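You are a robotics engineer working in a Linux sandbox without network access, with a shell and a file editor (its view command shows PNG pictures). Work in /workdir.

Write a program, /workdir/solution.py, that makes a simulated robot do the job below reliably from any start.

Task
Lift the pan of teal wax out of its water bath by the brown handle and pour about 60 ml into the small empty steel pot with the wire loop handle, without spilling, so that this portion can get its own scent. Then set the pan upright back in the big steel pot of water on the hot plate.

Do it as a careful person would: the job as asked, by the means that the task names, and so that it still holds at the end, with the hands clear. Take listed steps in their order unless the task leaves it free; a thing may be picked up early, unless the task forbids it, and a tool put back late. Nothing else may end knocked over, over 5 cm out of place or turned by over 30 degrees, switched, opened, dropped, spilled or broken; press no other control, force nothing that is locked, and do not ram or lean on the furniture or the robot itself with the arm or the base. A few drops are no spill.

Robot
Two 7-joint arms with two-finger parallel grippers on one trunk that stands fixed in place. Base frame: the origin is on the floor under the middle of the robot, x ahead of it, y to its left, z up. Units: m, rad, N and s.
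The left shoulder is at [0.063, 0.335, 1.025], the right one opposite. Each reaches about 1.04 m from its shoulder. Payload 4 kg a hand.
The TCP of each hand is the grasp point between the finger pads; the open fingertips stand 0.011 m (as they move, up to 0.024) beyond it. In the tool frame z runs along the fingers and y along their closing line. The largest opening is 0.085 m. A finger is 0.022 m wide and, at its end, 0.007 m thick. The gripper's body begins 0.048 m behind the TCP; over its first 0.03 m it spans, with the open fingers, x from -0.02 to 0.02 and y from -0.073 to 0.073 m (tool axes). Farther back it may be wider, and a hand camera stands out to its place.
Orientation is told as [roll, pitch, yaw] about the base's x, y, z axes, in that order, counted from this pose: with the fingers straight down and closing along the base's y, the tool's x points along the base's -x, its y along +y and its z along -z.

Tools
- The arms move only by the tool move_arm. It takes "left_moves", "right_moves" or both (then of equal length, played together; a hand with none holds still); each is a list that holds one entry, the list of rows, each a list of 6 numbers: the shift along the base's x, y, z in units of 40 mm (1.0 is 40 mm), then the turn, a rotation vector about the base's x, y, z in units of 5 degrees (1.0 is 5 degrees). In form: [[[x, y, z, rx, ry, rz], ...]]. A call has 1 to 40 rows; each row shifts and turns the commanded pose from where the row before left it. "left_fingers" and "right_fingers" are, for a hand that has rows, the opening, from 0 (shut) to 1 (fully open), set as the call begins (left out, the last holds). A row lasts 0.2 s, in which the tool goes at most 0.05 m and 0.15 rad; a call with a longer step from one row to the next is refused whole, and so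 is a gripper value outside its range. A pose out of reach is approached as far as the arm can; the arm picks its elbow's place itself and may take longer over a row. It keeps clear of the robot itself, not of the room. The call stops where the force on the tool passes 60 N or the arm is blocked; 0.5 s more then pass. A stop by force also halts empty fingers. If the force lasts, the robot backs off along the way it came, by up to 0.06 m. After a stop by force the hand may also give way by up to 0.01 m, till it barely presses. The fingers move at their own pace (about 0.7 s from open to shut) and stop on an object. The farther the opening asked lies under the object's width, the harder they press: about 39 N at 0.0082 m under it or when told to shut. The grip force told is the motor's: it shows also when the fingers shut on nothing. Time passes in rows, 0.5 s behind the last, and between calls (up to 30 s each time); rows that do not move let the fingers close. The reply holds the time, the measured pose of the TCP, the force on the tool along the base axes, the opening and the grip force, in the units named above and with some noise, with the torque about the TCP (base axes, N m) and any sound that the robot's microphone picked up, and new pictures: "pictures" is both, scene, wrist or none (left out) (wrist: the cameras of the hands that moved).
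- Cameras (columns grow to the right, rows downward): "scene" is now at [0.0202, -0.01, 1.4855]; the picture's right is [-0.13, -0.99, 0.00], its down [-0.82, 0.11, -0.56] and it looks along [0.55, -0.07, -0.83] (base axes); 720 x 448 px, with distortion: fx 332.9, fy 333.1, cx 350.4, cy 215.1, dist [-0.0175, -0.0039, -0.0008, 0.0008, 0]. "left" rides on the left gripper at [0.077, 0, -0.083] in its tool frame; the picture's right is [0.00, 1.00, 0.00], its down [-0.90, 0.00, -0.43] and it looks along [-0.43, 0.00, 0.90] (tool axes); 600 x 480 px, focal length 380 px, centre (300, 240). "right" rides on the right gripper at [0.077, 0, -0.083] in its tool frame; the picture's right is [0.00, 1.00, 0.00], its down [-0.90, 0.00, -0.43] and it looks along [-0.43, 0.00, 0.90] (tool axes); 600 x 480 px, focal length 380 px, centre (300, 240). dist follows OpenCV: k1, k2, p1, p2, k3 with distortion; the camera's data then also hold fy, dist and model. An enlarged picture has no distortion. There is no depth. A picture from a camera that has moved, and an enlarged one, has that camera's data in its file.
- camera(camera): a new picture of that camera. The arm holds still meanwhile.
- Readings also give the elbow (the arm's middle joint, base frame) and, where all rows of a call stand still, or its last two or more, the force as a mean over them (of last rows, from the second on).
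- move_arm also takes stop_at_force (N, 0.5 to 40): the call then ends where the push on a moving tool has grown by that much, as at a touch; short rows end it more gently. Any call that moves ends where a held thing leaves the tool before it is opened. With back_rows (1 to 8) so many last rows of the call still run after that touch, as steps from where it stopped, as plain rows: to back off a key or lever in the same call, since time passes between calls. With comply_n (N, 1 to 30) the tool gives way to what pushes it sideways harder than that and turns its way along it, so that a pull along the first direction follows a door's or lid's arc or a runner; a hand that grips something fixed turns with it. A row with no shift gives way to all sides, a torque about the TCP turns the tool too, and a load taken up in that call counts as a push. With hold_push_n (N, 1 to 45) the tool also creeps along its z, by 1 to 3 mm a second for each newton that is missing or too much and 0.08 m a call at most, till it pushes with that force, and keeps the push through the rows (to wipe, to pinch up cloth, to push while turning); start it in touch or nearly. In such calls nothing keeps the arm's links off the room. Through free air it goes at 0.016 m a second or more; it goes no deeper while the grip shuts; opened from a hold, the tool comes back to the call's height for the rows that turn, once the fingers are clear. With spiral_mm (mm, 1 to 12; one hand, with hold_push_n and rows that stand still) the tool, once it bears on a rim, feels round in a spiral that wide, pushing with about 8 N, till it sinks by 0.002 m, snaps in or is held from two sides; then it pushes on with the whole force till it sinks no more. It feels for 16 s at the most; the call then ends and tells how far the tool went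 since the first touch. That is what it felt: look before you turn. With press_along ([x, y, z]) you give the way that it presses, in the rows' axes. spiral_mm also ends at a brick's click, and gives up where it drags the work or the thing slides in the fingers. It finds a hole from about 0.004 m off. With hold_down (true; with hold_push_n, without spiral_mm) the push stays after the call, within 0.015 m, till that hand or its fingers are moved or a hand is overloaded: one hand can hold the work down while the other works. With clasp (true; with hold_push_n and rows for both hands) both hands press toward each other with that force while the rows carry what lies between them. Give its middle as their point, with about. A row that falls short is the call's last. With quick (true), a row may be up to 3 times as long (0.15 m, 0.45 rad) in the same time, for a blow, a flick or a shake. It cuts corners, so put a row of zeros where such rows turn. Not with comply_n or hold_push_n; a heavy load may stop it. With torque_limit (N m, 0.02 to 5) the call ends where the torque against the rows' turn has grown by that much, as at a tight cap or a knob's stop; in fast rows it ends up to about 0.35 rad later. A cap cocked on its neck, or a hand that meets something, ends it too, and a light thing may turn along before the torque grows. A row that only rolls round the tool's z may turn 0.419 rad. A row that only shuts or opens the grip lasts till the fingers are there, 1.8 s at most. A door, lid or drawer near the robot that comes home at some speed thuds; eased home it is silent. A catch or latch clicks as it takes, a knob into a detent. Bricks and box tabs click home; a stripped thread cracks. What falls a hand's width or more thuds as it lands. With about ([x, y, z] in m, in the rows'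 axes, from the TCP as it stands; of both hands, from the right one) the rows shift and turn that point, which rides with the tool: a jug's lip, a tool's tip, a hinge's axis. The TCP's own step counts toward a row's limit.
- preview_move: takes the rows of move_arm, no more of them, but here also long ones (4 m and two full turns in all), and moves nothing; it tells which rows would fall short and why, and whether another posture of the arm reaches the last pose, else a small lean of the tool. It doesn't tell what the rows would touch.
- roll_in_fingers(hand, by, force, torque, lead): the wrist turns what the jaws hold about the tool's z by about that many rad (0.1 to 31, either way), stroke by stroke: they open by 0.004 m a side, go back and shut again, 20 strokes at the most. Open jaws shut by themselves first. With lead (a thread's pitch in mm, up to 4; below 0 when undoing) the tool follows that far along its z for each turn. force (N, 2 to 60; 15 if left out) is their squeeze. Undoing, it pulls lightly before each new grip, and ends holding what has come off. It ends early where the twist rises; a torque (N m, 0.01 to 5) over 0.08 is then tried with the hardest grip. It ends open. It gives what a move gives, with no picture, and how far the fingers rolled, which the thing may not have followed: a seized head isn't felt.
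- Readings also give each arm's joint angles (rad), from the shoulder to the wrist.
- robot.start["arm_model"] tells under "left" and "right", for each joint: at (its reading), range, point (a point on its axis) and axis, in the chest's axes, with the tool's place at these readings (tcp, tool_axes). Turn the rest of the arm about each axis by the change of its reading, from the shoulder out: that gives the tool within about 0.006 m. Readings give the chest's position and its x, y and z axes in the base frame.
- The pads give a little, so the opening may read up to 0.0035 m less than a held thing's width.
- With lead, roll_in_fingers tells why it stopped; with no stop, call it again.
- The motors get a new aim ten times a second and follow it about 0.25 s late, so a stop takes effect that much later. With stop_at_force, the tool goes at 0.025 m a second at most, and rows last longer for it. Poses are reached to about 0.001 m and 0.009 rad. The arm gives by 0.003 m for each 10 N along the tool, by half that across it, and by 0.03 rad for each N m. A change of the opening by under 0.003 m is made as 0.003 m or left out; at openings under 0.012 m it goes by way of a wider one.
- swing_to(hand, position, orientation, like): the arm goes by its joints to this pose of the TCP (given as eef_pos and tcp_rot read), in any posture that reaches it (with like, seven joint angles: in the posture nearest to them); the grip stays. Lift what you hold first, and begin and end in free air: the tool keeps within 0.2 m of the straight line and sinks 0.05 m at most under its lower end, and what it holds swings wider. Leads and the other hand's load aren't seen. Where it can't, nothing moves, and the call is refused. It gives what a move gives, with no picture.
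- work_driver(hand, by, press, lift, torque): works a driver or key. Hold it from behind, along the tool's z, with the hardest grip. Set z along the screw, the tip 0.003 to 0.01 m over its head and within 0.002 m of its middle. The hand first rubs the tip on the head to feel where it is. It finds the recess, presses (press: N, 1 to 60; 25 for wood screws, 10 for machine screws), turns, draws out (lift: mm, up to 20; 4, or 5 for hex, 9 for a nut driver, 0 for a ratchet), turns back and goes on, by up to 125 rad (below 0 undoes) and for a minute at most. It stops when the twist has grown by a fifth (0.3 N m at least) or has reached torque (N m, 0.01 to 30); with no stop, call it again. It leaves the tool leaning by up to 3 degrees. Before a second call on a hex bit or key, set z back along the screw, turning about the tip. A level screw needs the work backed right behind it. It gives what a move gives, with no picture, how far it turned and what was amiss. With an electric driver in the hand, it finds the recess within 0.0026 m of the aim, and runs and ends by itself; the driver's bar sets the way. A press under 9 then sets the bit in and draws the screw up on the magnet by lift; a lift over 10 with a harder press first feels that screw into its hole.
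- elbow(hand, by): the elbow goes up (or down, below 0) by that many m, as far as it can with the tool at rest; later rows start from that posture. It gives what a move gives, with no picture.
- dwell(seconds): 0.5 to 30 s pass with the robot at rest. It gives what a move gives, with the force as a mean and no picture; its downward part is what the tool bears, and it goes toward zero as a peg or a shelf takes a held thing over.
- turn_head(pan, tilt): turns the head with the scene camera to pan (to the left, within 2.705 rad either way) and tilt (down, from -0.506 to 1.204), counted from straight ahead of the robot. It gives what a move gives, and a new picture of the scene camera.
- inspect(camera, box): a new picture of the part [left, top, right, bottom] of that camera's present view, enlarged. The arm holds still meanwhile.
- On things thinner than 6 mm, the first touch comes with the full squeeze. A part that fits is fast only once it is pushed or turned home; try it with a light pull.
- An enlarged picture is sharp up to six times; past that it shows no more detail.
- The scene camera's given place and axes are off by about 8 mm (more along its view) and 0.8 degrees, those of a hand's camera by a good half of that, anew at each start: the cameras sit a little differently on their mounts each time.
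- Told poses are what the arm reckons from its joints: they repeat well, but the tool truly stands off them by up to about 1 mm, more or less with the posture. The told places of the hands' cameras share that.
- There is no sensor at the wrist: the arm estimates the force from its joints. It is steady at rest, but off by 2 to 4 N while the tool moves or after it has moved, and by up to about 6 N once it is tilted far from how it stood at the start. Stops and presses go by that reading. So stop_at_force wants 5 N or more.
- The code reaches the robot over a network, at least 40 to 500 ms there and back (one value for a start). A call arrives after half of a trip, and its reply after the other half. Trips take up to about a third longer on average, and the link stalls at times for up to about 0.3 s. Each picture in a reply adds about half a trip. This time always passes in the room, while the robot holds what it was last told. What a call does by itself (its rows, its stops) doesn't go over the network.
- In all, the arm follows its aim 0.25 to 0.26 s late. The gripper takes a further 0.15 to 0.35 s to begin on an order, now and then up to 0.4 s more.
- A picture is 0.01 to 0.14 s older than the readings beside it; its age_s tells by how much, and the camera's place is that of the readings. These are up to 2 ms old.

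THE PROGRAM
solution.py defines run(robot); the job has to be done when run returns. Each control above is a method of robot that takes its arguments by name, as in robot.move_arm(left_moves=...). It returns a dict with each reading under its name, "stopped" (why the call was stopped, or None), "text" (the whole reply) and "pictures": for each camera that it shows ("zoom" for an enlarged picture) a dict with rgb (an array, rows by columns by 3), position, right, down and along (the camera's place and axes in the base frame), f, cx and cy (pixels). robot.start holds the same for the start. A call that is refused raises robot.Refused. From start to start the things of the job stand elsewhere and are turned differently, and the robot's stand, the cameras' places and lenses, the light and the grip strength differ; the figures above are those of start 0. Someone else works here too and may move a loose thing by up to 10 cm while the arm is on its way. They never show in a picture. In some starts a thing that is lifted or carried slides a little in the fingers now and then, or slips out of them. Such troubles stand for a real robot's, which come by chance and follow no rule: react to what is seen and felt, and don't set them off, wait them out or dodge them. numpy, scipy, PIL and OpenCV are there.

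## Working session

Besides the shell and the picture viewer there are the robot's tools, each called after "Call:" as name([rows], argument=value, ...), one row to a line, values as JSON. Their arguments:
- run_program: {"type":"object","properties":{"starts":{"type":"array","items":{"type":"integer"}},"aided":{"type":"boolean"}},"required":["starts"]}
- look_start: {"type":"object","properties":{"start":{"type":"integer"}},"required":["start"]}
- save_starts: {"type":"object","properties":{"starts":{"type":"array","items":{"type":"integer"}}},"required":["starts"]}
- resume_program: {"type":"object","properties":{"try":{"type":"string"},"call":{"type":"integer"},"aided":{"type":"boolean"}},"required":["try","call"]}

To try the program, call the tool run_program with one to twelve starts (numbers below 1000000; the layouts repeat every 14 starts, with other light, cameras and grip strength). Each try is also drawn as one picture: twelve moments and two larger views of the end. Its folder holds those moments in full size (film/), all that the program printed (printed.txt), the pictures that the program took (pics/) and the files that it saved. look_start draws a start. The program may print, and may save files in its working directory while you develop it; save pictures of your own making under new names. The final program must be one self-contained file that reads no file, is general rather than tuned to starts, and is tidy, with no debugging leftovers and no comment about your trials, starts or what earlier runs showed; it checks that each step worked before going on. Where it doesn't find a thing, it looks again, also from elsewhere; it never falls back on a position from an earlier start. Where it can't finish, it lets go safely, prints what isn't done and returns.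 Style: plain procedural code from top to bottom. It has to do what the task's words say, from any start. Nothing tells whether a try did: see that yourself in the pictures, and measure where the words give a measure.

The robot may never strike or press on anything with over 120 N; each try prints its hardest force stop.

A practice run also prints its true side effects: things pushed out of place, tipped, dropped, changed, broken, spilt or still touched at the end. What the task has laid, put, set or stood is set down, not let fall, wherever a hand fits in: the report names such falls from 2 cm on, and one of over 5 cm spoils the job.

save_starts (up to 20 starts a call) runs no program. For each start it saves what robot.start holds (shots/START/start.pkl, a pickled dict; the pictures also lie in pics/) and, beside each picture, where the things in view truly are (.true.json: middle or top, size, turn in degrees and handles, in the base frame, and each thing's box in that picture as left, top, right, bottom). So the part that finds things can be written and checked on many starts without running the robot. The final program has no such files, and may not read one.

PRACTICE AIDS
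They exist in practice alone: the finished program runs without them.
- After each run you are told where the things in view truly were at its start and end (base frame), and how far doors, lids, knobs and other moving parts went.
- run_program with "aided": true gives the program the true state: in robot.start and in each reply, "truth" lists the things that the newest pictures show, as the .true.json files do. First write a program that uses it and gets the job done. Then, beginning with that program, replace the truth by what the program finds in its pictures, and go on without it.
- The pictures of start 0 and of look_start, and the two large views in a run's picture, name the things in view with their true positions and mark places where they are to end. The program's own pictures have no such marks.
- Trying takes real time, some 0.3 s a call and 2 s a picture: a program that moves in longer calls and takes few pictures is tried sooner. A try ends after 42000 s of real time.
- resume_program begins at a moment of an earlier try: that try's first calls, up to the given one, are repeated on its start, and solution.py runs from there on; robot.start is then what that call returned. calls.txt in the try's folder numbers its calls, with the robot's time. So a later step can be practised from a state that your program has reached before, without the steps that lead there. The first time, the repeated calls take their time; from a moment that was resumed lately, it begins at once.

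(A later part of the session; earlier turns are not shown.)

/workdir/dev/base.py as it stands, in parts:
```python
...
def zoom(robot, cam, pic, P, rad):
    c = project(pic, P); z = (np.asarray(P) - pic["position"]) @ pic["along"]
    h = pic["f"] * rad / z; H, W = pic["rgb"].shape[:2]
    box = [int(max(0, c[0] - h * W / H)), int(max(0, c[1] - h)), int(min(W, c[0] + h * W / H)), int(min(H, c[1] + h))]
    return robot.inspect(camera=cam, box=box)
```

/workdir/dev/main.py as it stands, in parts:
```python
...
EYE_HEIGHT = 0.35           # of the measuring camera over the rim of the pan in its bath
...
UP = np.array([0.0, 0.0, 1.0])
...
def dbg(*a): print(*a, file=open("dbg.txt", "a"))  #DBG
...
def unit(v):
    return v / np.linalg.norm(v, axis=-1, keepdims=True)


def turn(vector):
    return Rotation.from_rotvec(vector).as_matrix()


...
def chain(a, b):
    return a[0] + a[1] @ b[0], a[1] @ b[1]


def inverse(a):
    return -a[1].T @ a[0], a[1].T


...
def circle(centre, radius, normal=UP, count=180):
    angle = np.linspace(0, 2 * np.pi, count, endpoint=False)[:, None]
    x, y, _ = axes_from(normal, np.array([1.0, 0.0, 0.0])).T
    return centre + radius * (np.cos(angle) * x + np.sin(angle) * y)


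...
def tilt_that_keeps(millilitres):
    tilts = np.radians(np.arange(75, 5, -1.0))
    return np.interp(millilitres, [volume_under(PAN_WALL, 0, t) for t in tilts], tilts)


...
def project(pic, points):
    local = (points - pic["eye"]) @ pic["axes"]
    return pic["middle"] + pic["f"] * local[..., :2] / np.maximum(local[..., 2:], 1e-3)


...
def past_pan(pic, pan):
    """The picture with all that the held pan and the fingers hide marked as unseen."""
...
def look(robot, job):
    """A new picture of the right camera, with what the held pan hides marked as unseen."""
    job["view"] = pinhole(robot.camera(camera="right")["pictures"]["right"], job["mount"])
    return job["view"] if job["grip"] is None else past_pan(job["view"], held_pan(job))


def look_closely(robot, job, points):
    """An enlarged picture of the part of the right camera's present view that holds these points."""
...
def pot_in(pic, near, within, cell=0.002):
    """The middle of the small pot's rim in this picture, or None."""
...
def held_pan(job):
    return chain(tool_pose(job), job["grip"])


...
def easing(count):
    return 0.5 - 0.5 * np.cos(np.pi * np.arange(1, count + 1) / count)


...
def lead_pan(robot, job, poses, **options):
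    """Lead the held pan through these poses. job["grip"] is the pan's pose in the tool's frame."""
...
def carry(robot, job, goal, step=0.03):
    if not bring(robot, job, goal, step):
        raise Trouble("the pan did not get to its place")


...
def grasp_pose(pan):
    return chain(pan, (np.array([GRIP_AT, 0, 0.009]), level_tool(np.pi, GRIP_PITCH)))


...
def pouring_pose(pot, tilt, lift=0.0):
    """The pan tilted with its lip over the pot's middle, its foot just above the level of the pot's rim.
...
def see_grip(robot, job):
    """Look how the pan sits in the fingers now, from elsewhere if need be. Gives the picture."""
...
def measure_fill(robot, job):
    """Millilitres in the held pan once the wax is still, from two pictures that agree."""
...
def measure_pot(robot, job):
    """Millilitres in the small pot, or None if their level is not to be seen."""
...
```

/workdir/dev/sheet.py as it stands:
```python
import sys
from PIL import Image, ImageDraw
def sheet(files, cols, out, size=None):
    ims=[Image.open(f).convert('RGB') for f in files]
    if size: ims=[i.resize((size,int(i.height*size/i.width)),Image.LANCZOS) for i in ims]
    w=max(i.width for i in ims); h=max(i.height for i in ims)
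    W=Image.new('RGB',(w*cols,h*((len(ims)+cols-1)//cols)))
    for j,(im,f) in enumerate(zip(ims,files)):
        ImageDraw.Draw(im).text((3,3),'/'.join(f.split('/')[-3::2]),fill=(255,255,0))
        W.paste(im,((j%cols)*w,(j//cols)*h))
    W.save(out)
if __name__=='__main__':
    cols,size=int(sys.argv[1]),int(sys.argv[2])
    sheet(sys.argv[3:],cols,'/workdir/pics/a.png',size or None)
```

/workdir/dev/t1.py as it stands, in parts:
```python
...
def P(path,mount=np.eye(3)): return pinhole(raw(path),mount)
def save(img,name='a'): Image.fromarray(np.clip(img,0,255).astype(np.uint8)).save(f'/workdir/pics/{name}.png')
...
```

View /workdir/runs/017_start40/film.png

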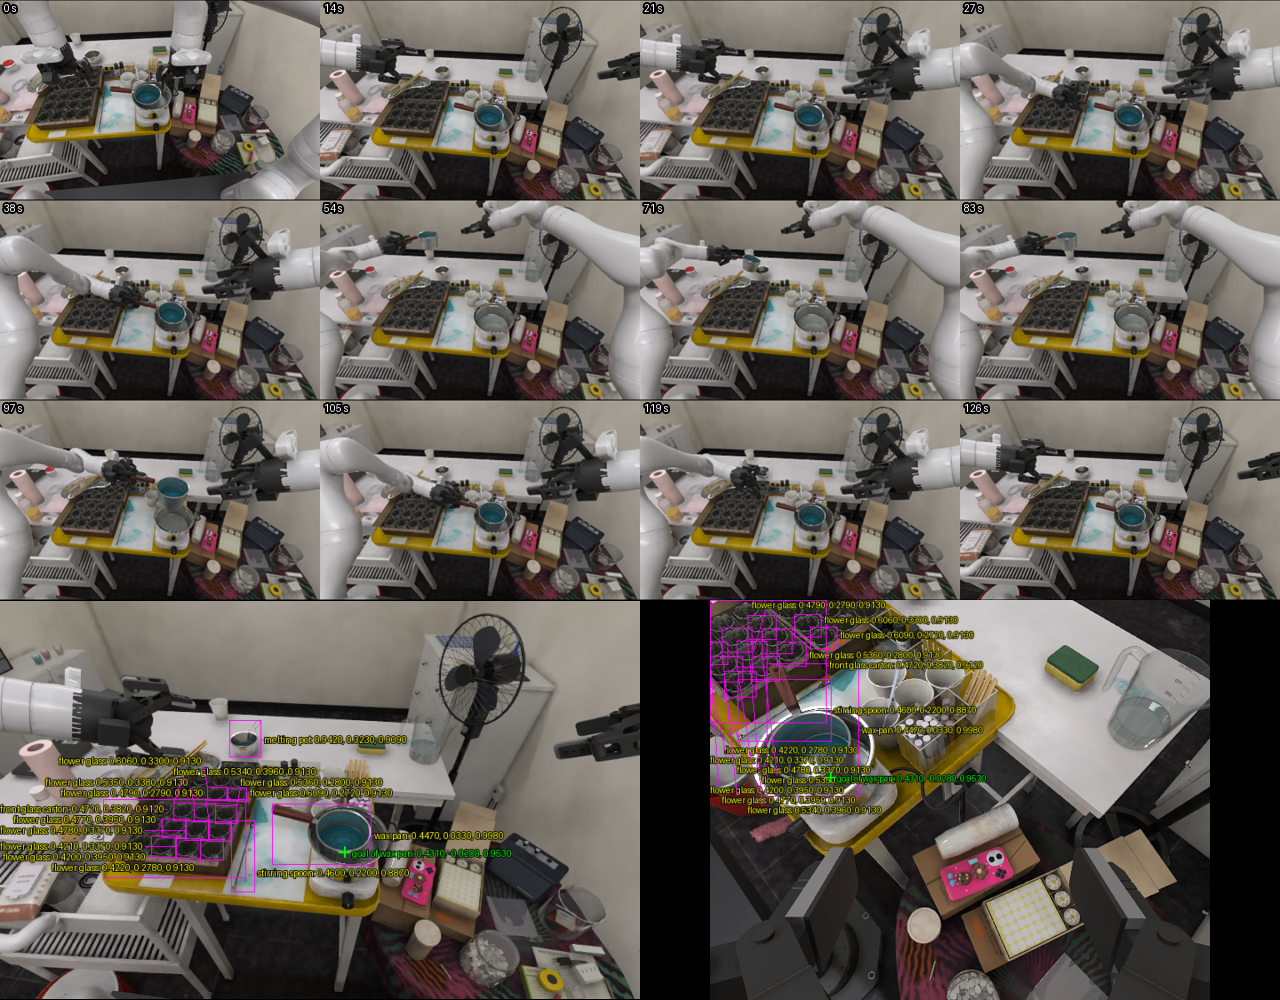

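```bash
cd /workdir/dev; cat > pots.py <<'E'
from t1 import *
import re
fs=[]
for run in sorted(sum([glob.glob('/workdir/runs/'+a) for a in sys.argv[2:]],[])):
    t=open(run+'/dbg.txt').read(); c0=np.array(re.findall(r'pot \[([^\]]*)\]',t)[-1].split(),float)
    got=[]
    for f in sorted(glob.glob(run+'/pics/*zoom.png'))[-8:]:
        p=P(f)
        if np.linalg.norm(project(p,c0)-[300,240])<80: got.append(f)
    fs.append(got[int(sys.argv[1])])
print(*fs)
E
python3 sheet.py 4 400 $(python3 pots.py -1 '017_*')
```

```text
(no output)
```

View /workdir/pics/a.png

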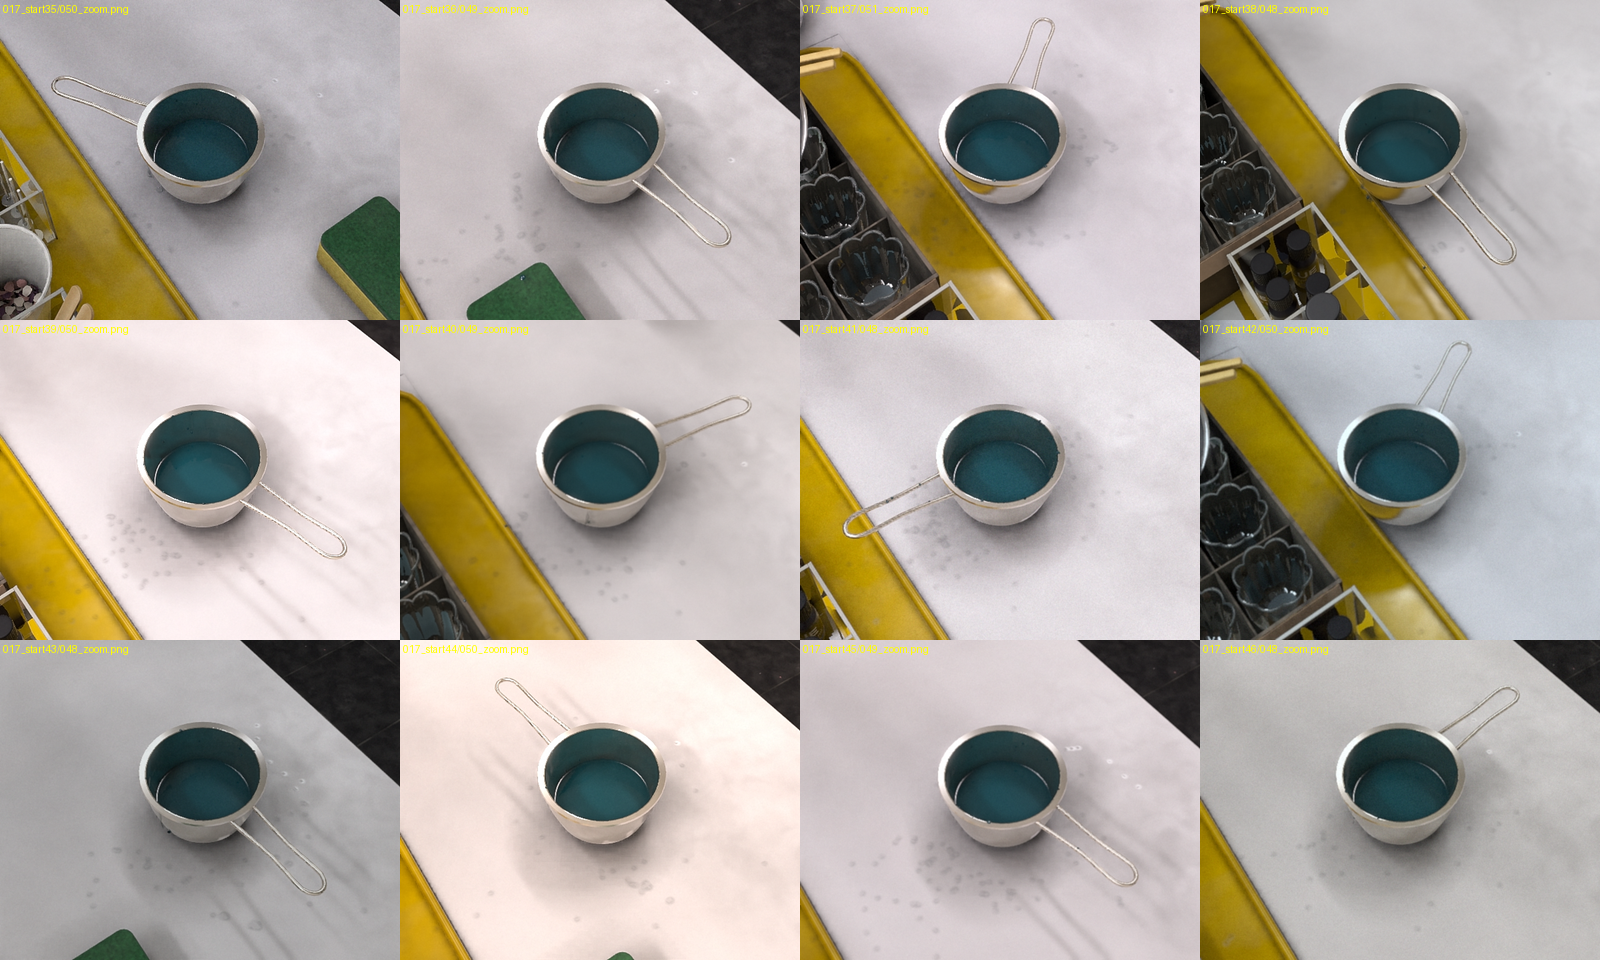

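```bash
cd /workdir/dev; ls ../runs/017_start45/pics | grep png | tr '\n' ' '; cat ../runs/017_start45/calls.txt | sed -n '20,42p' | tr '\n' '|'; python3 sheet.py 2 750 /workdir/runs/017_start45/pics/{024_right,041_right,034_zoom,049_zoom}.png 2>&1 | tail -1
```

```text
000_left.png 000_right.png 000_scene.png 004_scene.png 005_scene.png 007_right.png 008_zoom.png 009_right.png 010_zoom.png 014_right.png 018_zoom.png 021_zoom.png 023_zoom.png 026_right.png 030_zoom.png 031_zoom.png 034_zoom.png 035_zoom.png 039_zoom.png 042_right.png 046_zoom.png 047_zoom.png 048_zoom.png 049_zoom.png 053_right.png 056_zoom.png 057_right.png 059_zoom.png 062_zoom.png 070_right.png 071_zoom.png 20 41.7 s move_arm|21 41.9 s camera|22 49.3 s move_arm|23 51.5 s dwell|24 51.8 s inspect|25 52.4 s inspect|26 55.4 s move_arm|27 55.6 s inspect|28 56.1 s inspect|29 57.7 s move_arm|30 64.9 s move_arm|31 65.2 s inspect|32 68.2 s move_arm|33 69.5 s move_arm|34 69.9 s camera|35 71.4 s move_arm|36 73.7 s dwell|37 74.0 s inspect|38 74.5 s inspect|39 75.0 s inspect|40 75.6 s inspect|41 77.0 s move_arm|42 81.3 s move_arm|FileNotFoundError: [Errno 2] No such file or directory: '/workdir/runs/017_start45/pics/024_right.png'
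```

```bash
cd /workdir/dev; python3 sheet.py 2 750 /workdir/runs/017_start45/pics/{026_right,042_right,035_zoom,049_zoom}.png 2>&1 | tail -1
```

```text
(no output)
```

View /workdir/pics/a.png

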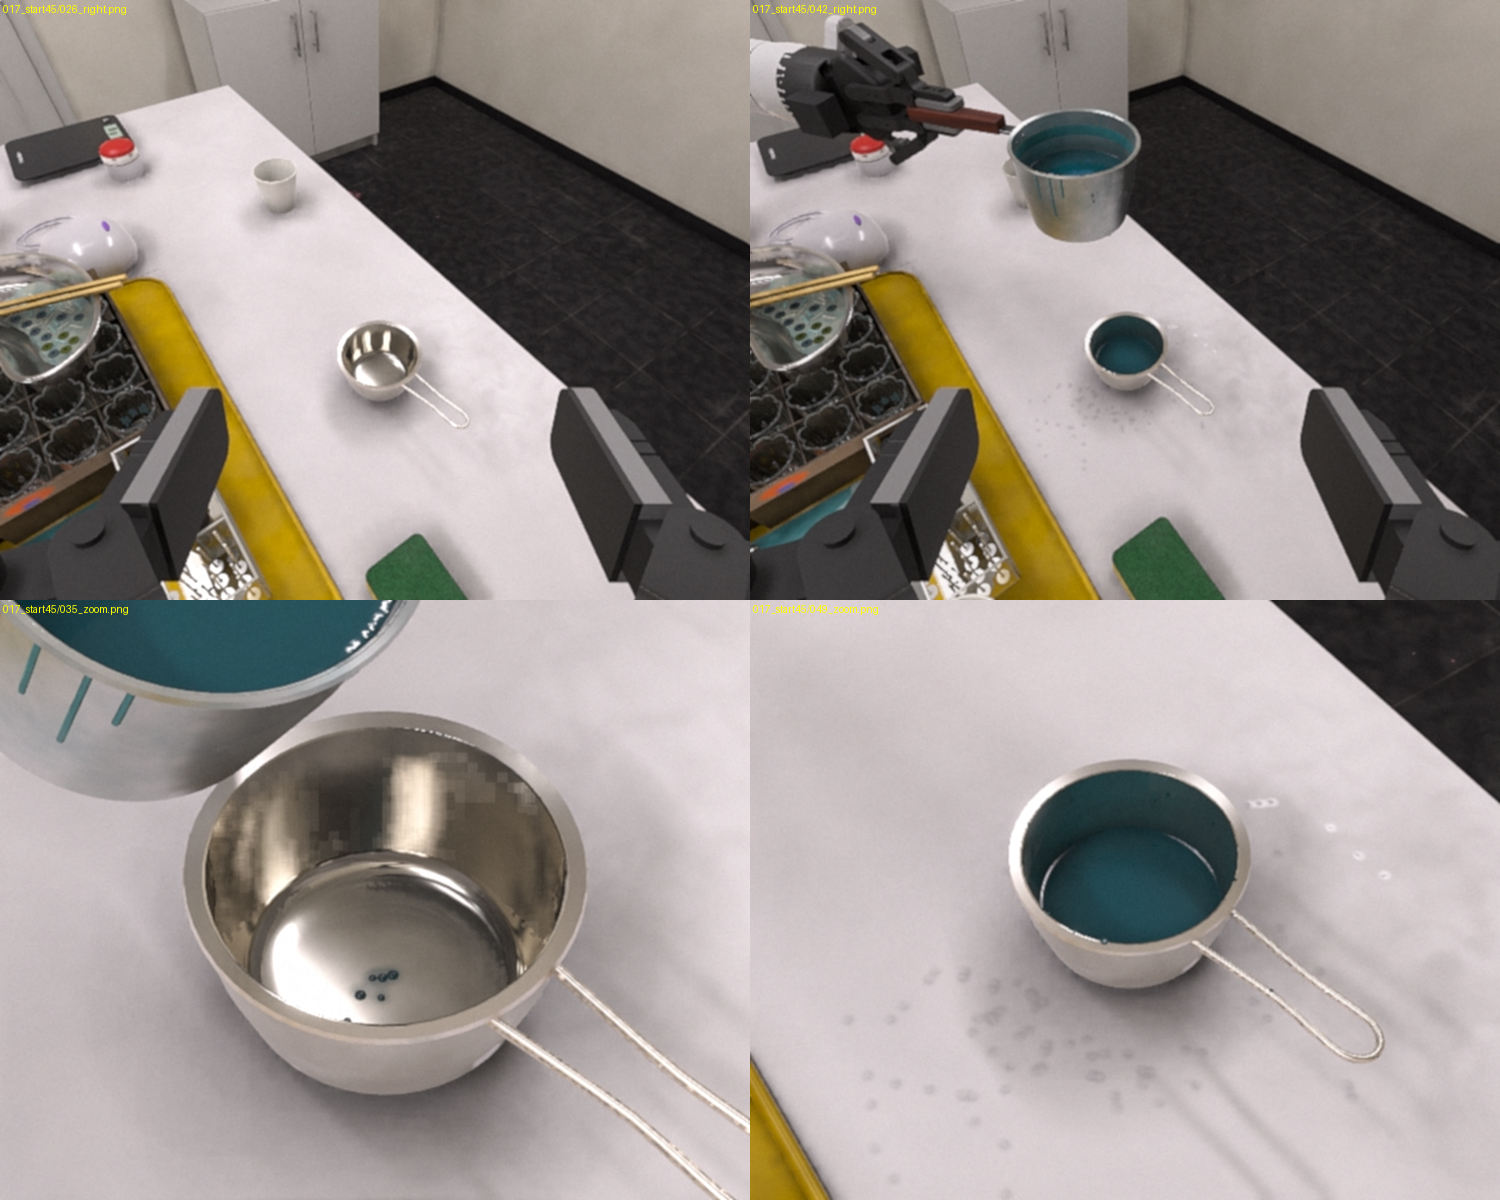

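```bash
cd /workdir; ls dev; for r in runs/00[5-9]_* runs/01[0-4]_*; do echo "== $r: $(wc -l < $r/calls.txt) calls"; tail -n 6 $r/printed.txt | cut -c1-220; done 2>/dev/null | head -90
```

```text
base.py
c1.py
c2.py
c3.py
common.py
e1.py
e2.py
e3.py
e4.py
e5.py
g1.py
g2.py
g3.py
g4.py
g5.py
g6.py
g7.py
g8.py
kin.py
lib1.py
lib2.py
lib3.py
main.py
main_v16.py
p10.py
p11.py
p4.py
p5.py
p6.py
p7.py
p8.py
p9.py
plan1.py
plan2.py
plan3.py
pots.py
r1.py
sheet.py
t1.py
t2.py
t3.py
t4.py
t5.py
util.py
w1.py
w2.py
w3.py
w4.py
w5.py
x1.py
x2.py
== runs/005_start0: 35 calls
left None err [-0.0001 -0.0004 -0.0001] [ 0.0016  0.0044 -0.0017] q [0.679, 0.595, 1.026, 1.388, -0.508, 0.812, 1.26] F [-0.8, 1.3, -1.8] [-0.08, 0.21, -0.17] w 0.0182 38.3 t 65.1
    {'name': 'wax pan', 'centre': [0.749, 0.358, 1.023], 'yaw': 158.0, 'tilt': 52, 'foot_top_z': [0.904, 1.142], 'handles': [[0.705, 0.348, 1.083]]}
    {'name': 'melting pot', 'centre': [0.843, 0.287, 0.909], 'yaw': 30.0, 'tilt': 0, 'foot_top_z': [0.88, 0.937], 'handles': [[0.892, 0.315, 0.934]]}
left None err [ 0.0003 -0.      0.0001] [-0.0006 -0.0008 -0.0006] q [0.719, 0.618, 1.058, 1.375, -0.468, 0.813, 1.225] F [0.3, 1.2, -3.1] [-0.07, 0.09, -0.11] w 0.0182 38.7 t 69.8
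    {'name': 'wax pan', 'centre': [0.75, 0.355, 1.026], 'yaw': 160.0, 'tilt': 55, 'foot_top_z': [0.905, 1.146], 'handles': [[0.706, 0.342, 1.085]]}
    {'name': 'melting pot', 'centre': [0.843, 0.287, 0.909], 'yaw': 30.0, 'tilt': 0, 'foot_top_z': [0.88, 0.937], 'handles': [[0.892, 0.315, 0.934]]}
== runs/006_start0: 45 calls
    {'name': 'wax pan', 'centre': [0.747, 0.371, 1.003], 'yaw': 154.0, 'tilt': 44, 'foot_top_z': [0.89, 1.116], 'handles': [[0.701, 0.369, 1.062]]}
    {'name': 'melting pot', 'centre': [0.843, 0.287, 0.909], 'yaw': 30.0, 'tilt': 0, 'foot_top_z': [0.88, 0.937], 'handles': [[0.892, 0.315, 0.934]]}
left None err [ 0.0001 -0.0008 -0.0006] [0.0052 0.0012 0.    ] q [0.579, 0.56, 0.946, 1.463, -0.628, 0.75, 1.37] F [-1.0, 1.8, -3.7] [-0.15, 0.08, -0.17] w 0.0182 38.3 t 65.7
    {'name': 'wax pan', 'centre': [0.747, 0.369, 1.005], 'yaw': 155.0, 'tilt': 47, 'foot_top_z': [0.89, 1.119], 'handles': [[0.702, 0.365, 1.064]]}
    {'name': 'melting pot', 'centre': [0.843, 0.287, 0.909], 'yaw': 30.0, 'tilt': 0, 'foot_top_z': [0.88, 0.937], 'handles': [[0.892, 0.315, 0.934]]}
left None err [0.     0.0009 0.001 ] [0.0034 0.0043 0.0007] q [0.288, 0.492, 0.749, 1.48, -0.885, 0.836, 1.564] F [-0.1, 0.9, -2.7] [0.22, 0.19, -0.2] w 0.0182 38.0 t 73.3
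== runs/007_start0: 34 calls
    {'name': 'melting pot', 'centre': [0.843, 0.287, 0.909], 'yaw': 30.0, 'tilt': 0, 'foot_top_z': [0.88, 0.937], 'handles': [[0.892, 0.315, 0.934]]}
left err [-0.0004 -0.0001  0.0004] [0.0067 0.0025 0.0028] q [0.302, 0.281, 0.243, 1.667, -1.0, 1.515, 1.981] F [1.4, 1.2, 0.2] [-0.14, 0.12, -0.12] w 0.0591 t 68.5
left err [0.0006 0.0006 0.0008] [-0.0068  0.0026  0.0017] q [0.183, 0.356, 0.237, 1.749, -1.121, 1.609, 2.18] F [2.1, 0.3, -0.5] [-0.21, 0.04, -0.19] w 0.0591 t 69.8
left err [ 0.0001 -0.0008 -0.0004] [ 0.0082  0.0023 -0.0041] q [0.588, 0.248, 0.187, 1.358, -0.604, 1.466, 1.452] F [0.7, 1.5, -1.3] [-0.38, 0.11, -0.13] w 0.0591 t 72.4
left err [ 0.0001 -0.0005  0.0001] [ 0.0016 -0.0022 -0.0007] q [-0.276, 0.574, 0.503, 1.578, -1.491, 1.442, 2.065] F [0.1, 0.5, 1.6] [0.12, 0.15, -0.08] w 0.0591 t 76.9
left err [-0.0004  0.001  -0.0001] [-0.0033  0.0026 -0.0005] q [0.026, 0.641, 0.625, 1.192, -1.171, 1.302, 1.52] F [-1.0, 1.8, 0.9] [-0.19, -0.12, -0.16] w 0.0591 t 79.3
== runs/008_start14: 3 calls
None 6.4 [0.4999, 0.4001, 1.2488] [0.4501, -0.3499, 1.2601]
== runs/008_start15: 3 calls
None 6.5 [0.4998, 0.3999, 1.2505] [0.4503, -0.3498, 1.2601]
== runs/008_start16: 3 calls
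None 6.5 [0.4998, 0.4001, 1.2505] [0.4502, -0.3494, 1.2599]
== runs/008_start17: 3 calls
None 6.6 [0.5002, 0.4005, 1.2491] [0.4494, -0.3508, 1.2602]
== runs/008_start18: 3 calls
None 6.5 [0.5004, 0.4006, 1.2496] [0.4508, -0.3498, 1.2602]
== runs/008_start19: 3 calls
None 6.5 [0.4994, 0.4005, 1.2496] [0.4498, -0.3495, 1.2603]
== runs/008_start20: 3 calls
None 6.6 [0.4997, 0.4009, 1.2494] [0.4505, -0.3499, 1.2597]
== runs/009_start15: 15 calls
  File "solution.py", line 605, in lift_pan
    grip, _ = see_grip(robot, reading, grip, mount)
              ~~~~~~~~^^^^^^^^^^^^^^^^^^^^^^^^^^^^^
  File "solution.py", line 595, in see_grip
    raise Trouble("the pan is not to be seen in the hand")
<run_path>.Trouble: the pan is not to be seen in the hand
== runs/009_start19: 39 calls
   bath [ 0.4293 -0.0984  1.0294] 0.56
   left in pan 0.0439 5.4 235
   grip [-0.0002  0.0001  0.0003] [-0.   0.1 -0.1] 0.99
   bath [ 0.4308 -0.1059  1.0294] 0.57
    None [-1.1, -0.6, -2.9]
    stopped in row 3 (left hand): the force on the tool changed by as much as was asked; the commanded pose now lies on the row's line, as far along as the tool got [-1.4, -0.3, -2.5] [-0.0009 -0.0002 -0.0007]
== runs/010_start15: 83 calls
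(0.095, 35, 0.003, 0) rise 0.019 size [0.217, 0.11, 0.088] w 0.018 25.0 [-1.7   0.2  -4.9   0.32  0.01  0.03] 10
(0.108, 20, 0.003, 0) rise 0.014 size [0.217, 0.11, 0.088] w 0.0235 23.8 [-1.1   1.1  -2.8   0.14 -0.16  0.1 ] 9
(0.108, 10, 0.003, 0) rise 0.011 size [0.217, 0.11, 0.088] w 0.0229 23.3 [-2.1  -1.9  -6.1   0.18 -0.15 -0.12] 5
(0.097, 20, 0.003, 0) rise 0.021 size [0.217, 0.11, 0.088] w 0.0297 20.9 [-0.8   0.2  -4.5   0.33 -0.23  0.14] 5
(0.097, 28, 0.003, 0) rise 0.015 size [0.217, 0.11, 0.088] w 0.02 24.3 [-0.2   1.4  -5.4  -0.28  0.02 -0.09] 10
{'name': 'wax pan', 'centre': [0.35, 0.052, 1.013], 'size': [0.217, 0.11, 0.088], 'yaw': 77.0, 'tilt': 10, 'foot_top_z': [0.951, 1.075], 'handles': [[0.363, 0.108, 1.061]]}
== runs/011_start15: 49 calls
(0.09, 35, 0.005, 20) w 0.0176 25.1
     0.02 foot [0.952, 1.059] tilt 5 centre [0.344, 0.039, 1.005] w 0.0176 25.3
     0.05 foot [0.969, 1.09] tilt 9 centre [0.346, 0.043, 1.03] w 0.0172 26.1
(0.092, 30, 0.005, 20) w 0.0167 25.4
     0.02 foot [0.953, 1.055] tilt 3 centre [0.345, 0.044, 1.004] w 0.0167 25.9
     0.05 foot [0.97, 1.092] tilt 9 centre [0.346, 0.05, 1.031] w 0.0167 25.8
== runs/012_start15: 15 calls
    reading = carry(robot, reading, grip, upright(pan, centre[2] + 0.02), step=0.01)
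  File "solution.py", line 447, in carry
    return lead_pan(robot, reading, grip, [blend(start, goal, s) for s in easing(count)], **options)
  File "solution.py", line 437, in lead_pan
    raise Dropped("the pan left the fingers")
<run_path>.Dropped: the pan left the fingers
== runs/013_start15: 20 calls
right_joint angles: [-0.349, -0.628, -0.058, 1.932, -0.934, 1.47, 1.178]
right_elbow: [-0.1741, -0.25, 1.3649]
chest position: [-0.0, -0.0001, 1.0247]
chest axes: [[1.0, 0.0, 0.0], [0.0, 1.0, 0.0], [0.0, 0.0, 1.0]]
head pan, tilt: [0.599, 0.799]
{'name': 'wax pan', 'centre': [0.346, 0.044, 1.012], 'size': [0.217, 0.11, 0.088], 'yaw': 76.0, 'tilt': 4, 'foot_top_z': [0.959, 1.064], 'handles': [[0.361, 0.104, 1.054]]}
== runs/014_start0: 49 calls
      hold 90.5 0.0132 38.1 [-0.4, 1.3, -3.0]
    None [-0.4, 1.3, -3.0]
      hold 92.1 0.0132 38.6 [-0.1, 1.5, 1.4]
    None [-0.1, 1.5, 1.4] [-0.0002 -0.0004  0.0004]
   standing [ 0.3754 -0.0657  1.0305] [ 0.0108 -0.0029  0.9999] 0.99 depth 0.0534 5.4
left 163 gone 80
== runs/014_start15: 15 calls
    reading = carry(robot, reading, grip, upright(pan, centre[2] + 0.02), step=0.01)
  File "solution.py", line 448, in carry
    return lead_pan(robot, reading, grip, [blend(start, goal, s) for s in easing(count)], **options)
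  File "solution.py", line 440, in lead_pan
    raise Trouble(f"the pan did not get to its place ({reading['stopped']})")
```

```bash
cd /workdir; grep -E "wax pan" runs/007_start0/printed.txt | cut -c1-140 | head -20; ls runs/007_start0/pics runs/006_start0/pics | grep png | tr '\n' ' '; grep -n -i -B2 -A14 "def pour\|def lip\|pouring" runs/007_start0/solution.py | tail -60
```

```text
    {'name': 'wax pan', 'centre': [0.752, 0.345, 1.03], 'yaw': 156.0, 'tilt': 47, 'foot_top_z': [0.915, 1.145], 'handles': [[0.707, 0.341, 1
    {'name': 'wax pan', 'centre': [0.395, -0.008, 0.998], 'yaw': 76.0, 'tilt': 0, 'foot_top_z': [0.954, 1.043], 'handles': [[0.411, 0.055, 1
    {'name': 'wax pan', 'centre': [0.395, -0.007, 0.998], 'yaw': 76.0, 'tilt': 0, 'foot_top_z': [0.954, 1.042], 'handles': [[0.411, 0.055, 1
012_left.png 012_scene.png 013_right.png 014_zoom.png 015_zoom.png 017_left.png 018_zoom.png 020_zoom.png 023_zoom.png 025_zoom.png 027_zoom.png 028_zoom.png 031_zoom.png 032_left.png 035_zoom.png 036_zoom.png 038_zoom.png 039_left.png 042_zoom.png 043_zoom.png 045_zoom.png 046_left.png 049_zoom.png 050_zoom.png 053_zoom.png 054_left.png 055_left.png 056_zoom.png 013_left.png 013_scene.png 014_right.png 015_zoom.png 019_zoom.png 020_left.png 023_zoom.png 024_left.png 025_zoom.png 036_left.png 038_zoom.png 039_left.png 040_zoom.png 041_left.png 043_zoom.png 044_left.png 045_zoom.png 046_zoom.png 66-def tool(c, Rp):
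67-    g, Rg = grip(); return c + Rp @ g, Rp @ Rg
68:def pour(s, head, phi, th, h, back=0.015):
69-    Rp = Rz(head + np.pi); l0 = np.array([-np.cos(phi), np.sin(phi), 0]); l = Rp @ l0
70-    Rp = rot(np.cross(UP, l) * th) @ Rp
71-    return s - back * l + h * UP - Rp @ l0 * .055, Rp
72-def between(a, b):
73-    dr = rotvec(b[1] @ a[1].T)
74-    return lambda s: tool(a[0] + s * (b[0] - a[0]), rot(dr * s) @ a[1])
75-def tell(r):
76-    for n in ("wax pan", "melting pot"): print("   ", {k: v for k, v in (thing(r, n) or {}).items() if k not in ("size", "box")})
77-def follow(robot, r, poses, **kw):
78-    p0, Ra = pose(r, "left"); rows = []
79-    for p, R in poses:
80-        rows.append(list(np.r_[(p - p0) / 0.04, rotvec(R @ Ra.T) / np.radians(5)])); p0, Ra = p, R
81-    r = robot.move_arm(left_moves=[rows], **kw)
82-    print(r["stopped"], "t", r["t"])
```

```bash
cd /workdir; cat runs/017_start45/dbg.txt | head -20; cat > dev/mkexp.py <<'E'
"""usage: mkexp.py RUN expfile 'params' -> solution.py for resuming at the call that carried the pan over the pot"""
from t1 import *
import re
run,exp,params=sys.argv[1:4]
t=open(f'/workdir/runs/{run}/dbg.txt').read()
st=re.findall(r'standing \[([^\]]*)\] \[([^\]]*)\] \S+ (\S+)',t)
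z=sorted(glob.glob(f'/workdir/runs/{run}/pics/*zoom.png'))[0]; v=P(z[:-12]+'%03d_right.png'%(int(z[-12:-9])-1))
n=np.array(st[0][1].split(),float); err=v['axes'].T@np.cross(n,UP)
c=np.array(st[1][0].split(),float); yaw=float(st[1][2])
bath=re.search(r'bath \[([^\]]*)\]',t).group(1).split(); pot=re.findall(r'ring \[([^\]]*)\]',t)[1].split()
src=open('/workdir/dev/main.py').read()
src+=f'''
PARAMS = {params}
def restore(robot):
    pan = np.array({c.tolist()}), turn(UP * np.radians({yaw}))
    job = {{"reading": robot.start, "mount": turn({err.tolist()}), "eye height": pan[0][2] + EYE_HEIGHT, "poured": 0.0, "pan": pan,
           "bath": np.array({list(map(float,bath))}), "pot": np.array({list(map(float,pot))})}}
    job["grip"] = chain(chain(inverse(grasp_pose(pan)), pan), (np.array([0, 0, -0.008]), np.eye(3)))
    look(robot, job); see_grip(robot, job)
    return job
'''+open('/workdir/dev/'+exp).read()
open('/workdir/dev/exp_out.py','w').write(src)
E
cat > dev/x3.py <<'E'
def pose2(pot, tilt, ahead, height):
    pose = pouring_pose(pot, tilt)
    flow = unit(pose[1][:, 2] * [1, 1, 0])
    return pose[0] + ahead * flow + height * UP, pose[1]

def save_pic(robot, job, name):
    pic = look_closely(robot, job, circle(job["pot"], 0.17))
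    np.save(name + ".npy", pic["rgb"].astype(np.uint8)); np.save("mask.npy", project(pic, circle(job["pot"], 0.05)))

def run(robot):
    job = restore(robot); p = PARAMS
    fill = measure_fill(robot, job)
    home = held_pan(job)
    save_pic(robot, job, "before")
    first = tilt_that_keeps(fill) - np.radians(p.get("runup", 8))
    last = tilt_that_keeps(fill - 60 - p.get("over", 31))
    a, h = p.get("ahead", 0), p.get("height", 0)
    carry(robot, job, pouring_pose(job["pot"], first, lift=0.012 + max(h, 0)))
    see_grip(robot, job)
    pic = past_pan(look_closely(robot, job, circle(job["pot"], 0.09)), held_pan(job))
    pot = pot_in(pic, job["pot"], 0.015, cell=0.001)
    carry(robot, job, pose2(pot, first, a, h))
    tilts = np.r_[first + (last - first) * easing(p.get("up", 10)), [last] * p.get("hold", 7), last + (first - last) * easing(p.get("back", 5)), [first] * 10]
    lead_pan(robot, job, [pose2(pot, tilt, a, h) for tilt in tilts])
    look_closely(robot, job, circle(job["pot"], 0.09))
    see_grip(robot, job)
    carry(robot, job, home)
    print(p, "tilts", np.degrees([first, last]).round(1), "fill", round(fill), "lost", round(fill - measure_fill(robot, job), 1), "shown", measure_pot(robot, job))
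    save_pic(robot, job, "after")
E
cat > dev/go.sh <<'E'
#!/bin/bash
cd /workdir; cp dev/main.py solution.py; cd dev; python3 mkexp.py "$@" && cp exp_out.py ../solution.py
E
chmod +x dev/go.sh; dev/go.sh 017_start45 x3.py 'dict(height=0.04)'
```

```text
   ring [ 0.378  -0.018   0.9363] 0.68 False
   ring [0.896  0.202  0.9363] 0.68 True
   standing [ 0.3378 -0.0098  1.0275] [-0.    -0.006  1.   ] 0.99 76.0 0.029899999999999923
   standing [ 0.3377 -0.0119  1.0268] [-6.e-04  2.e-04  1.e+00] 0.99 76.0 0.029999999999999923
   bath [ 0.3362 -0.0294  1.0188] 0.74
   shut 0.0136 37.3
   grip 31.9 [ 0.   0.3 -7.7] [ 3.  -0.6 -0.3] 0.98 [ -0.9  -8.  118.3]
   grip 34.1 [-0.4 -6.2 -3.7] [ 1.6 -0.4  0.5] 0.99 [  0.3 -11.3 124.6]
   grip 37.0 [-5.4 -6.4  0.2] [-0.1 -0.1 -1.6] 0.99 [ -3.5 -11.1 132.1]
   ring [0.89   0.188  0.9278] 0.69 True
   grip 51.5 [12.6  0.5 -2.7] [-0.2  0.2  4.2] 0.98 [  6.6 -13.9 139.7]
      depth 0.029899999999999923 el 30
   grip 51.5 [-0.1 -0.1  0. ] [-0.   0.  -0.1] 0.99 [  6.4 -13.9 139.7]
      depth 0.029899999999999923 el 30
   grip 55.4 [ 1.5 -3.  -0.1] [-0.1 -0.  -0.2] 0.97 [  6.1 -12.7 142.9]
   ring [0.892  0.187  0.9278] 0.69 True
   tilts [21.93 38.97] fill 347.6 amount 60.0
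   grip 64.9 [-0.3 -0.8  0.8] [-0.2  0.  -0.3] 0.97 [  5.5 -11.7 143. ]
   ring [0.892  0.19   0.9278] 0.77 True
   grip 73.7 [-1.2  3.7 -1.7] [0.2 0.1 0.6] 1.0 [  6.7 -13.4 139.4]
```

Call:
resume_program(try="017_start45", call=22)

```text
start 45: the program crashed; ended at 58 s after 9 calls; force stops 0; side effects: wax pan is still touched; picture: runs/018_start45/film.png
truly, at the start (base frame, m): wax pan middle [0.345, 0.041, 0.998], turned 76.0 degrees; melting pot middle [0.893, 0.147, 0.909], turned -81.0 degrees; water bath top [0.331, -0.028, 0.953], turned -90.0 degrees; steel pot middle [0.331, -0.028, 0.987], turned -90.0 degrees; hot plate middle [0.331, -0.028, 0.915], turned -90.0 degrees; glue stick middle [0.469, -0.065, 0.927], turned -23.0 degrees; glue stick middle [0.469, -0.079, 0.923], turned -42.0 degrees; glue stick middle [0.469, -0.051, 0.924], turned -3.0 degrees; glue stick middle [0.483, -0.084, 0.925], turned -17.0 degrees; flower glass middle [0.436, 0.28, 0.913], turned -87.0 degrees; glue stick middle [0.483, -0.07, 0.925], turned -9.0 degrees; flower glass middle [0.379, 0.279, 0.913], turned -52.0 degrees; glue stick middle [0.469, -0.036, 0.924], turned -57.0 degrees; glue stick middle [0.483, -0.056, 0.925], turned -51.0 degrees; glue stick middle [0.483, -0.041, 0.927], turned -56.0 degrees; glue stick middle [0.497, -0.079, 0.927], turned -69.0 degrees
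truly, at the end (base frame, m): wax pan middle [0.834, 0.298, 1.081], turned 128.0 degrees; melting pot middle [0.893, 0.147, 0.909], turned -81.0 degrees; water bath top [0.331, -0.028, 0.953], turned -90.0 degrees; cut wick end middle [0.604, 0.413, 0.956], turned -50.0 degrees; used wick tab middle [0.61, 0.428, 0.958], turned -90.0 degrees; used wick tab middle [0.597, 0.394, 0.958], turned -90.0 degrees; cut wick end middle [0.614, 0.446, 0.957], turned -76.0 degrees; used wick tab middle [0.587, 0.385, 0.958], turned -90.0 degrees; used wick tab middle [0.589, 0.408, 0.958], turned -90.0 degrees; cut wick end middle [0.604, 0.448, 0.957], turned -64.0 degrees; cut wick end middle [0.592, 0.422, 0.956], turned 19.0 degrees; cut wick end middle [0.584, 0.401, 0.956], turned -52.0 degrees; cut wick end middle [0.6, 0.445, 0.957], turned -49.0 degrees; cut wick end middle [0.605, 0.458, 0.957], turned -78.0 degrees; dye bottle cap middle [0.641, 0.221, 0.932], turned -55.0 degrees; used wick tab middle [0.593, 0.44, 0.958], turned -90.0 degrees
Traceback (most recent call last):
  File "solution.py", line 855, in run
    carry(robot, job, pose2(pot, first, a, h))
                      ~~~~~^^^^^^^^^^^^^^^^^^
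  File "solution.py", line 835, in pose2
    pose = pouring_pose(pot, tilt)
  File "solution.py", line 497, in pouring_pose
    distance = np.linalg.norm((pot - LEFT_SHOULDER)[:2])
                               ~~~~^~~~~~~~~~~~~~~
TypeError: unsupported operand type(s) for -: 'NoneType' and 'float'
```

```bash
cd /workdir; cat runs/018_start45/dbg.txt | tail -8; cat > dev/s1.py <<'E'
import sys,glob,re,numpy as np
for run in sorted(sum([glob.glob('/workdir/runs/'+a) for a in sys.argv[1:]],[])):
    t=open(run+'/dbg.txt').read()
    G=[(float(m[0]),np.array(m[1].split(),float)) for m in re.findall(r'grip ([\d.]+) \[[^\]]*\] \[[^\]]*\] \S+ \[([^\]]*)\]',t)]
    f=re.search(r'shut \S+ (\S+)',t).group(1); seen=set(); out=[]
    for tt,g in G:
        if tt not in seen: out.append(f"{g[0]:.0f},{g[1]:.0f},{g[2]:.0f}")
        seen.add(tt)
    print(run[14:],f,' '.join(out))
E
python3 dev/s1.py '016_*' '017_*'
```

```text
      depth 0.029899999999999923 el 30
   grip 52.6 [-0. -0.  0.] [-0.  0. -0.] 0.99 [  6.8 -13.8 139.5]
      depth 0.029899999999999923 el 30
   grip 56.7 [ 1.5 -3.6  0.7] [-0.1 -0.  -0.4] 0.98 [  6.1 -11.7 142.8]
   ring [0.883  0.187  0.9363] 0.37 True
   ring [0.909  0.202  0.9363] 0.05 True
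   ring [0.827  0.133  0.9363] -0.0 False
   ring [0.827  0.133  0.9363] -0.0 False
016_start24 43.0 -0,-5,120 -0,-7,120 -1,-6,120 -2,-7,125 -2,-6,126 -2,-5,126 -2,-7,125 -1,-6,120 -1,-7,120 -0,-7,120
016_start25 42.4 0,-1,121 -0,-4,121 -1,-3,121 -2,-5,121 -1,-5,121 -2,-4,122 -2,-5,121 -0,-3,120 -1,-3,121 -0,-3,121
016_start26 42.5 0,-5,120 0,-8,119 0,-7,119 1,-7,121 -6,-7,115 -6,-8,116 -6,-8,122
016_start27 22.1 0,4,124 1,4,124 -0,4,125 -1,2,124 -0,3,121 -0,3,121 -1,2,124 0,3,124 0,4,124 1,3,124
016_start28 30.5 1,2,123 0,1,123 -0,1,124 3,1,127 4,-0,124 4,-1,125 3,2,127 0,1,123 0,-0,123 0,0,123
016_start30 29.8 0,-10,118 0,-12,119 0,-12,118 4,-13,111 2,-14,116 2,-14,116 4,-13,111 0,-12,118 -1,-13,121 -1,-13,124
016_start31 41.6 0,-10,119 1,-15,120 0,-15,118 6,-12,120 -3,-13,135 -3,-13,135 -5,-12,137 -14,-15,130 -14,-15,131 -14,-15,131
016_start32 24.9 -0,-7,118 -1,-11,119 -2,-11,120 3,-11,122 2,-12,126 8,-26,125 38,-40,102 -4,-10,122 -0,-11,128 -0,-11,128
016_start33 25.7 0,-5,119 0,-7,119 -0,-8,119 1,-8,115 -0,-10,118 -0,-9,118 0,-8,116 -0,-8,118 -0,-8,119 -0,-8,119
016_start34 23.7 -1,0,121 -1,-2,122 -2,-2,121 -2,-2,119 -2,-2,119 -1,-2,119 -2,-2,119 -2,-2,121 -2,-2,121 -1,-2,121
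017_start35 30.8 -0,2,124 -1,1,124 -1,2,124 -3,1,124 -1,-0,122 -2,0,122 -2,1,124 -1,2,124 -0,1,124 -1,1,124
017_start36 43.9 0,2,123 0,2,123 2,1,124 -4,1,123 -10,3,128 -11,3,128 -12,1,129 -6,1,130 -7,1,136 -7,1,136
017_start37 23.9 0,2,126 0,-1,127 -0,-1,127 -2,-3,125 -1,0,124 -2,0,124 -3,-3,126 3,-1,126 4,-0,126 4,-0,126
017_start38 35.3 0,-10,120 0,-18,121 -0,-16,119 6,-15,120 4,-18,125 4,-18,125 5,-15,120 -0,-17,119 0,-17,120 -0,-18,121
017_start39 19.7 -0,-3,119 -1,-8,120 -1,-8,119 4,-7,116 3,-10,118 3,-10,118 4,-6,116 -1,-8,119 -1,-8,119 -1,-9,119
017_start40 28.7 0,-6,118 0,-10,118 1,-9,120 9,-7,127 10,-7,127 9,-7,128 9,-7,127 6,-9,119 6,-9,119 7,-10,120
017_start41 31.8 -1,-2,121 -1,-5,121 -1,-4,121 6,-4,123 6,-6,123 6,-5,124 6,-4,123 6,-5,121 6,-5,121 6,-5,126
017_start42 30.0 -1,1,122 -1,1,122 -1,-0,122 -4,-0,123 -3,-0,122 -3,0,122 -4,0,123 -1,0,122 -2,-0,122 -1,0,122
017_start43 32.1 0,-3,121 0,-6,120 -0,-5,120 -1,-5,122 -1,-4,122 -1,-4,123 -0,-5,122 -1,-5,120 -0,-5,121 -0,-5,121
017_start44 25.6 -0,-2,121 -0,-4,120 -1,-5,121 -4,-5,120 -4,-3,120 -4,-3,121 -4,-5,120 -1,-5,121 -0,-5,120 -0,-5,121
017_start45 37.3 -1,-8,118 0,-11,125 -4,-11,132 7,-14,140 6,-13,143 6,-12,143 7,-13,139 7,-11,134 6,-11,135 7,-11,137
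017_start46 39.5 0,-5,120 0,-8,120 -0,-8,120 4,-6,123 5,-8,124 4,-7,124 4,-6,122 -0,-7,120 -0,-8,120 0,-8,120
```

```bash
cd /workdir/dev; ls ../runs/016_start31/pics | grep right.png | tr '\n' ' '; python3 - <<'E'
from t1 import *
ims=[]
for n in ('016_start31/pics/014_right','016_start31/pics/059_right','017_start45/pics/057_right','017_start44/pics/058_right'):
    fs=sorted(glob.glob('/workdir/runs/'+n[:-9]+'*right.png')); f=fs[-2] if '014' not in n else fs[-4]
    im=np.array(Image.open(f).convert('RGB')); print(f)
    ims.append(cv2.resize(im[0:260,0:400],None,fx=2,fy=2,interpolation=cv2.INTER_CUBIC))
save(np.vstack([np.hstack(ims[:2]),np.hstack(ims[2:])])*1.4)
E
```

```text
000_right.png 007_right.png 011_right.png 016_right.png 028_right.png 044_right.png 055_right.png 059_right.png 072_right.png /workdir/runs/016_start31/pics/044_right.png
/workdir/runs/016_start31/pics/059_right.png
/workdir/runs/017_start45/pics/057_right.png
/workdir/runs/017_start44/pics/058_right.png
```

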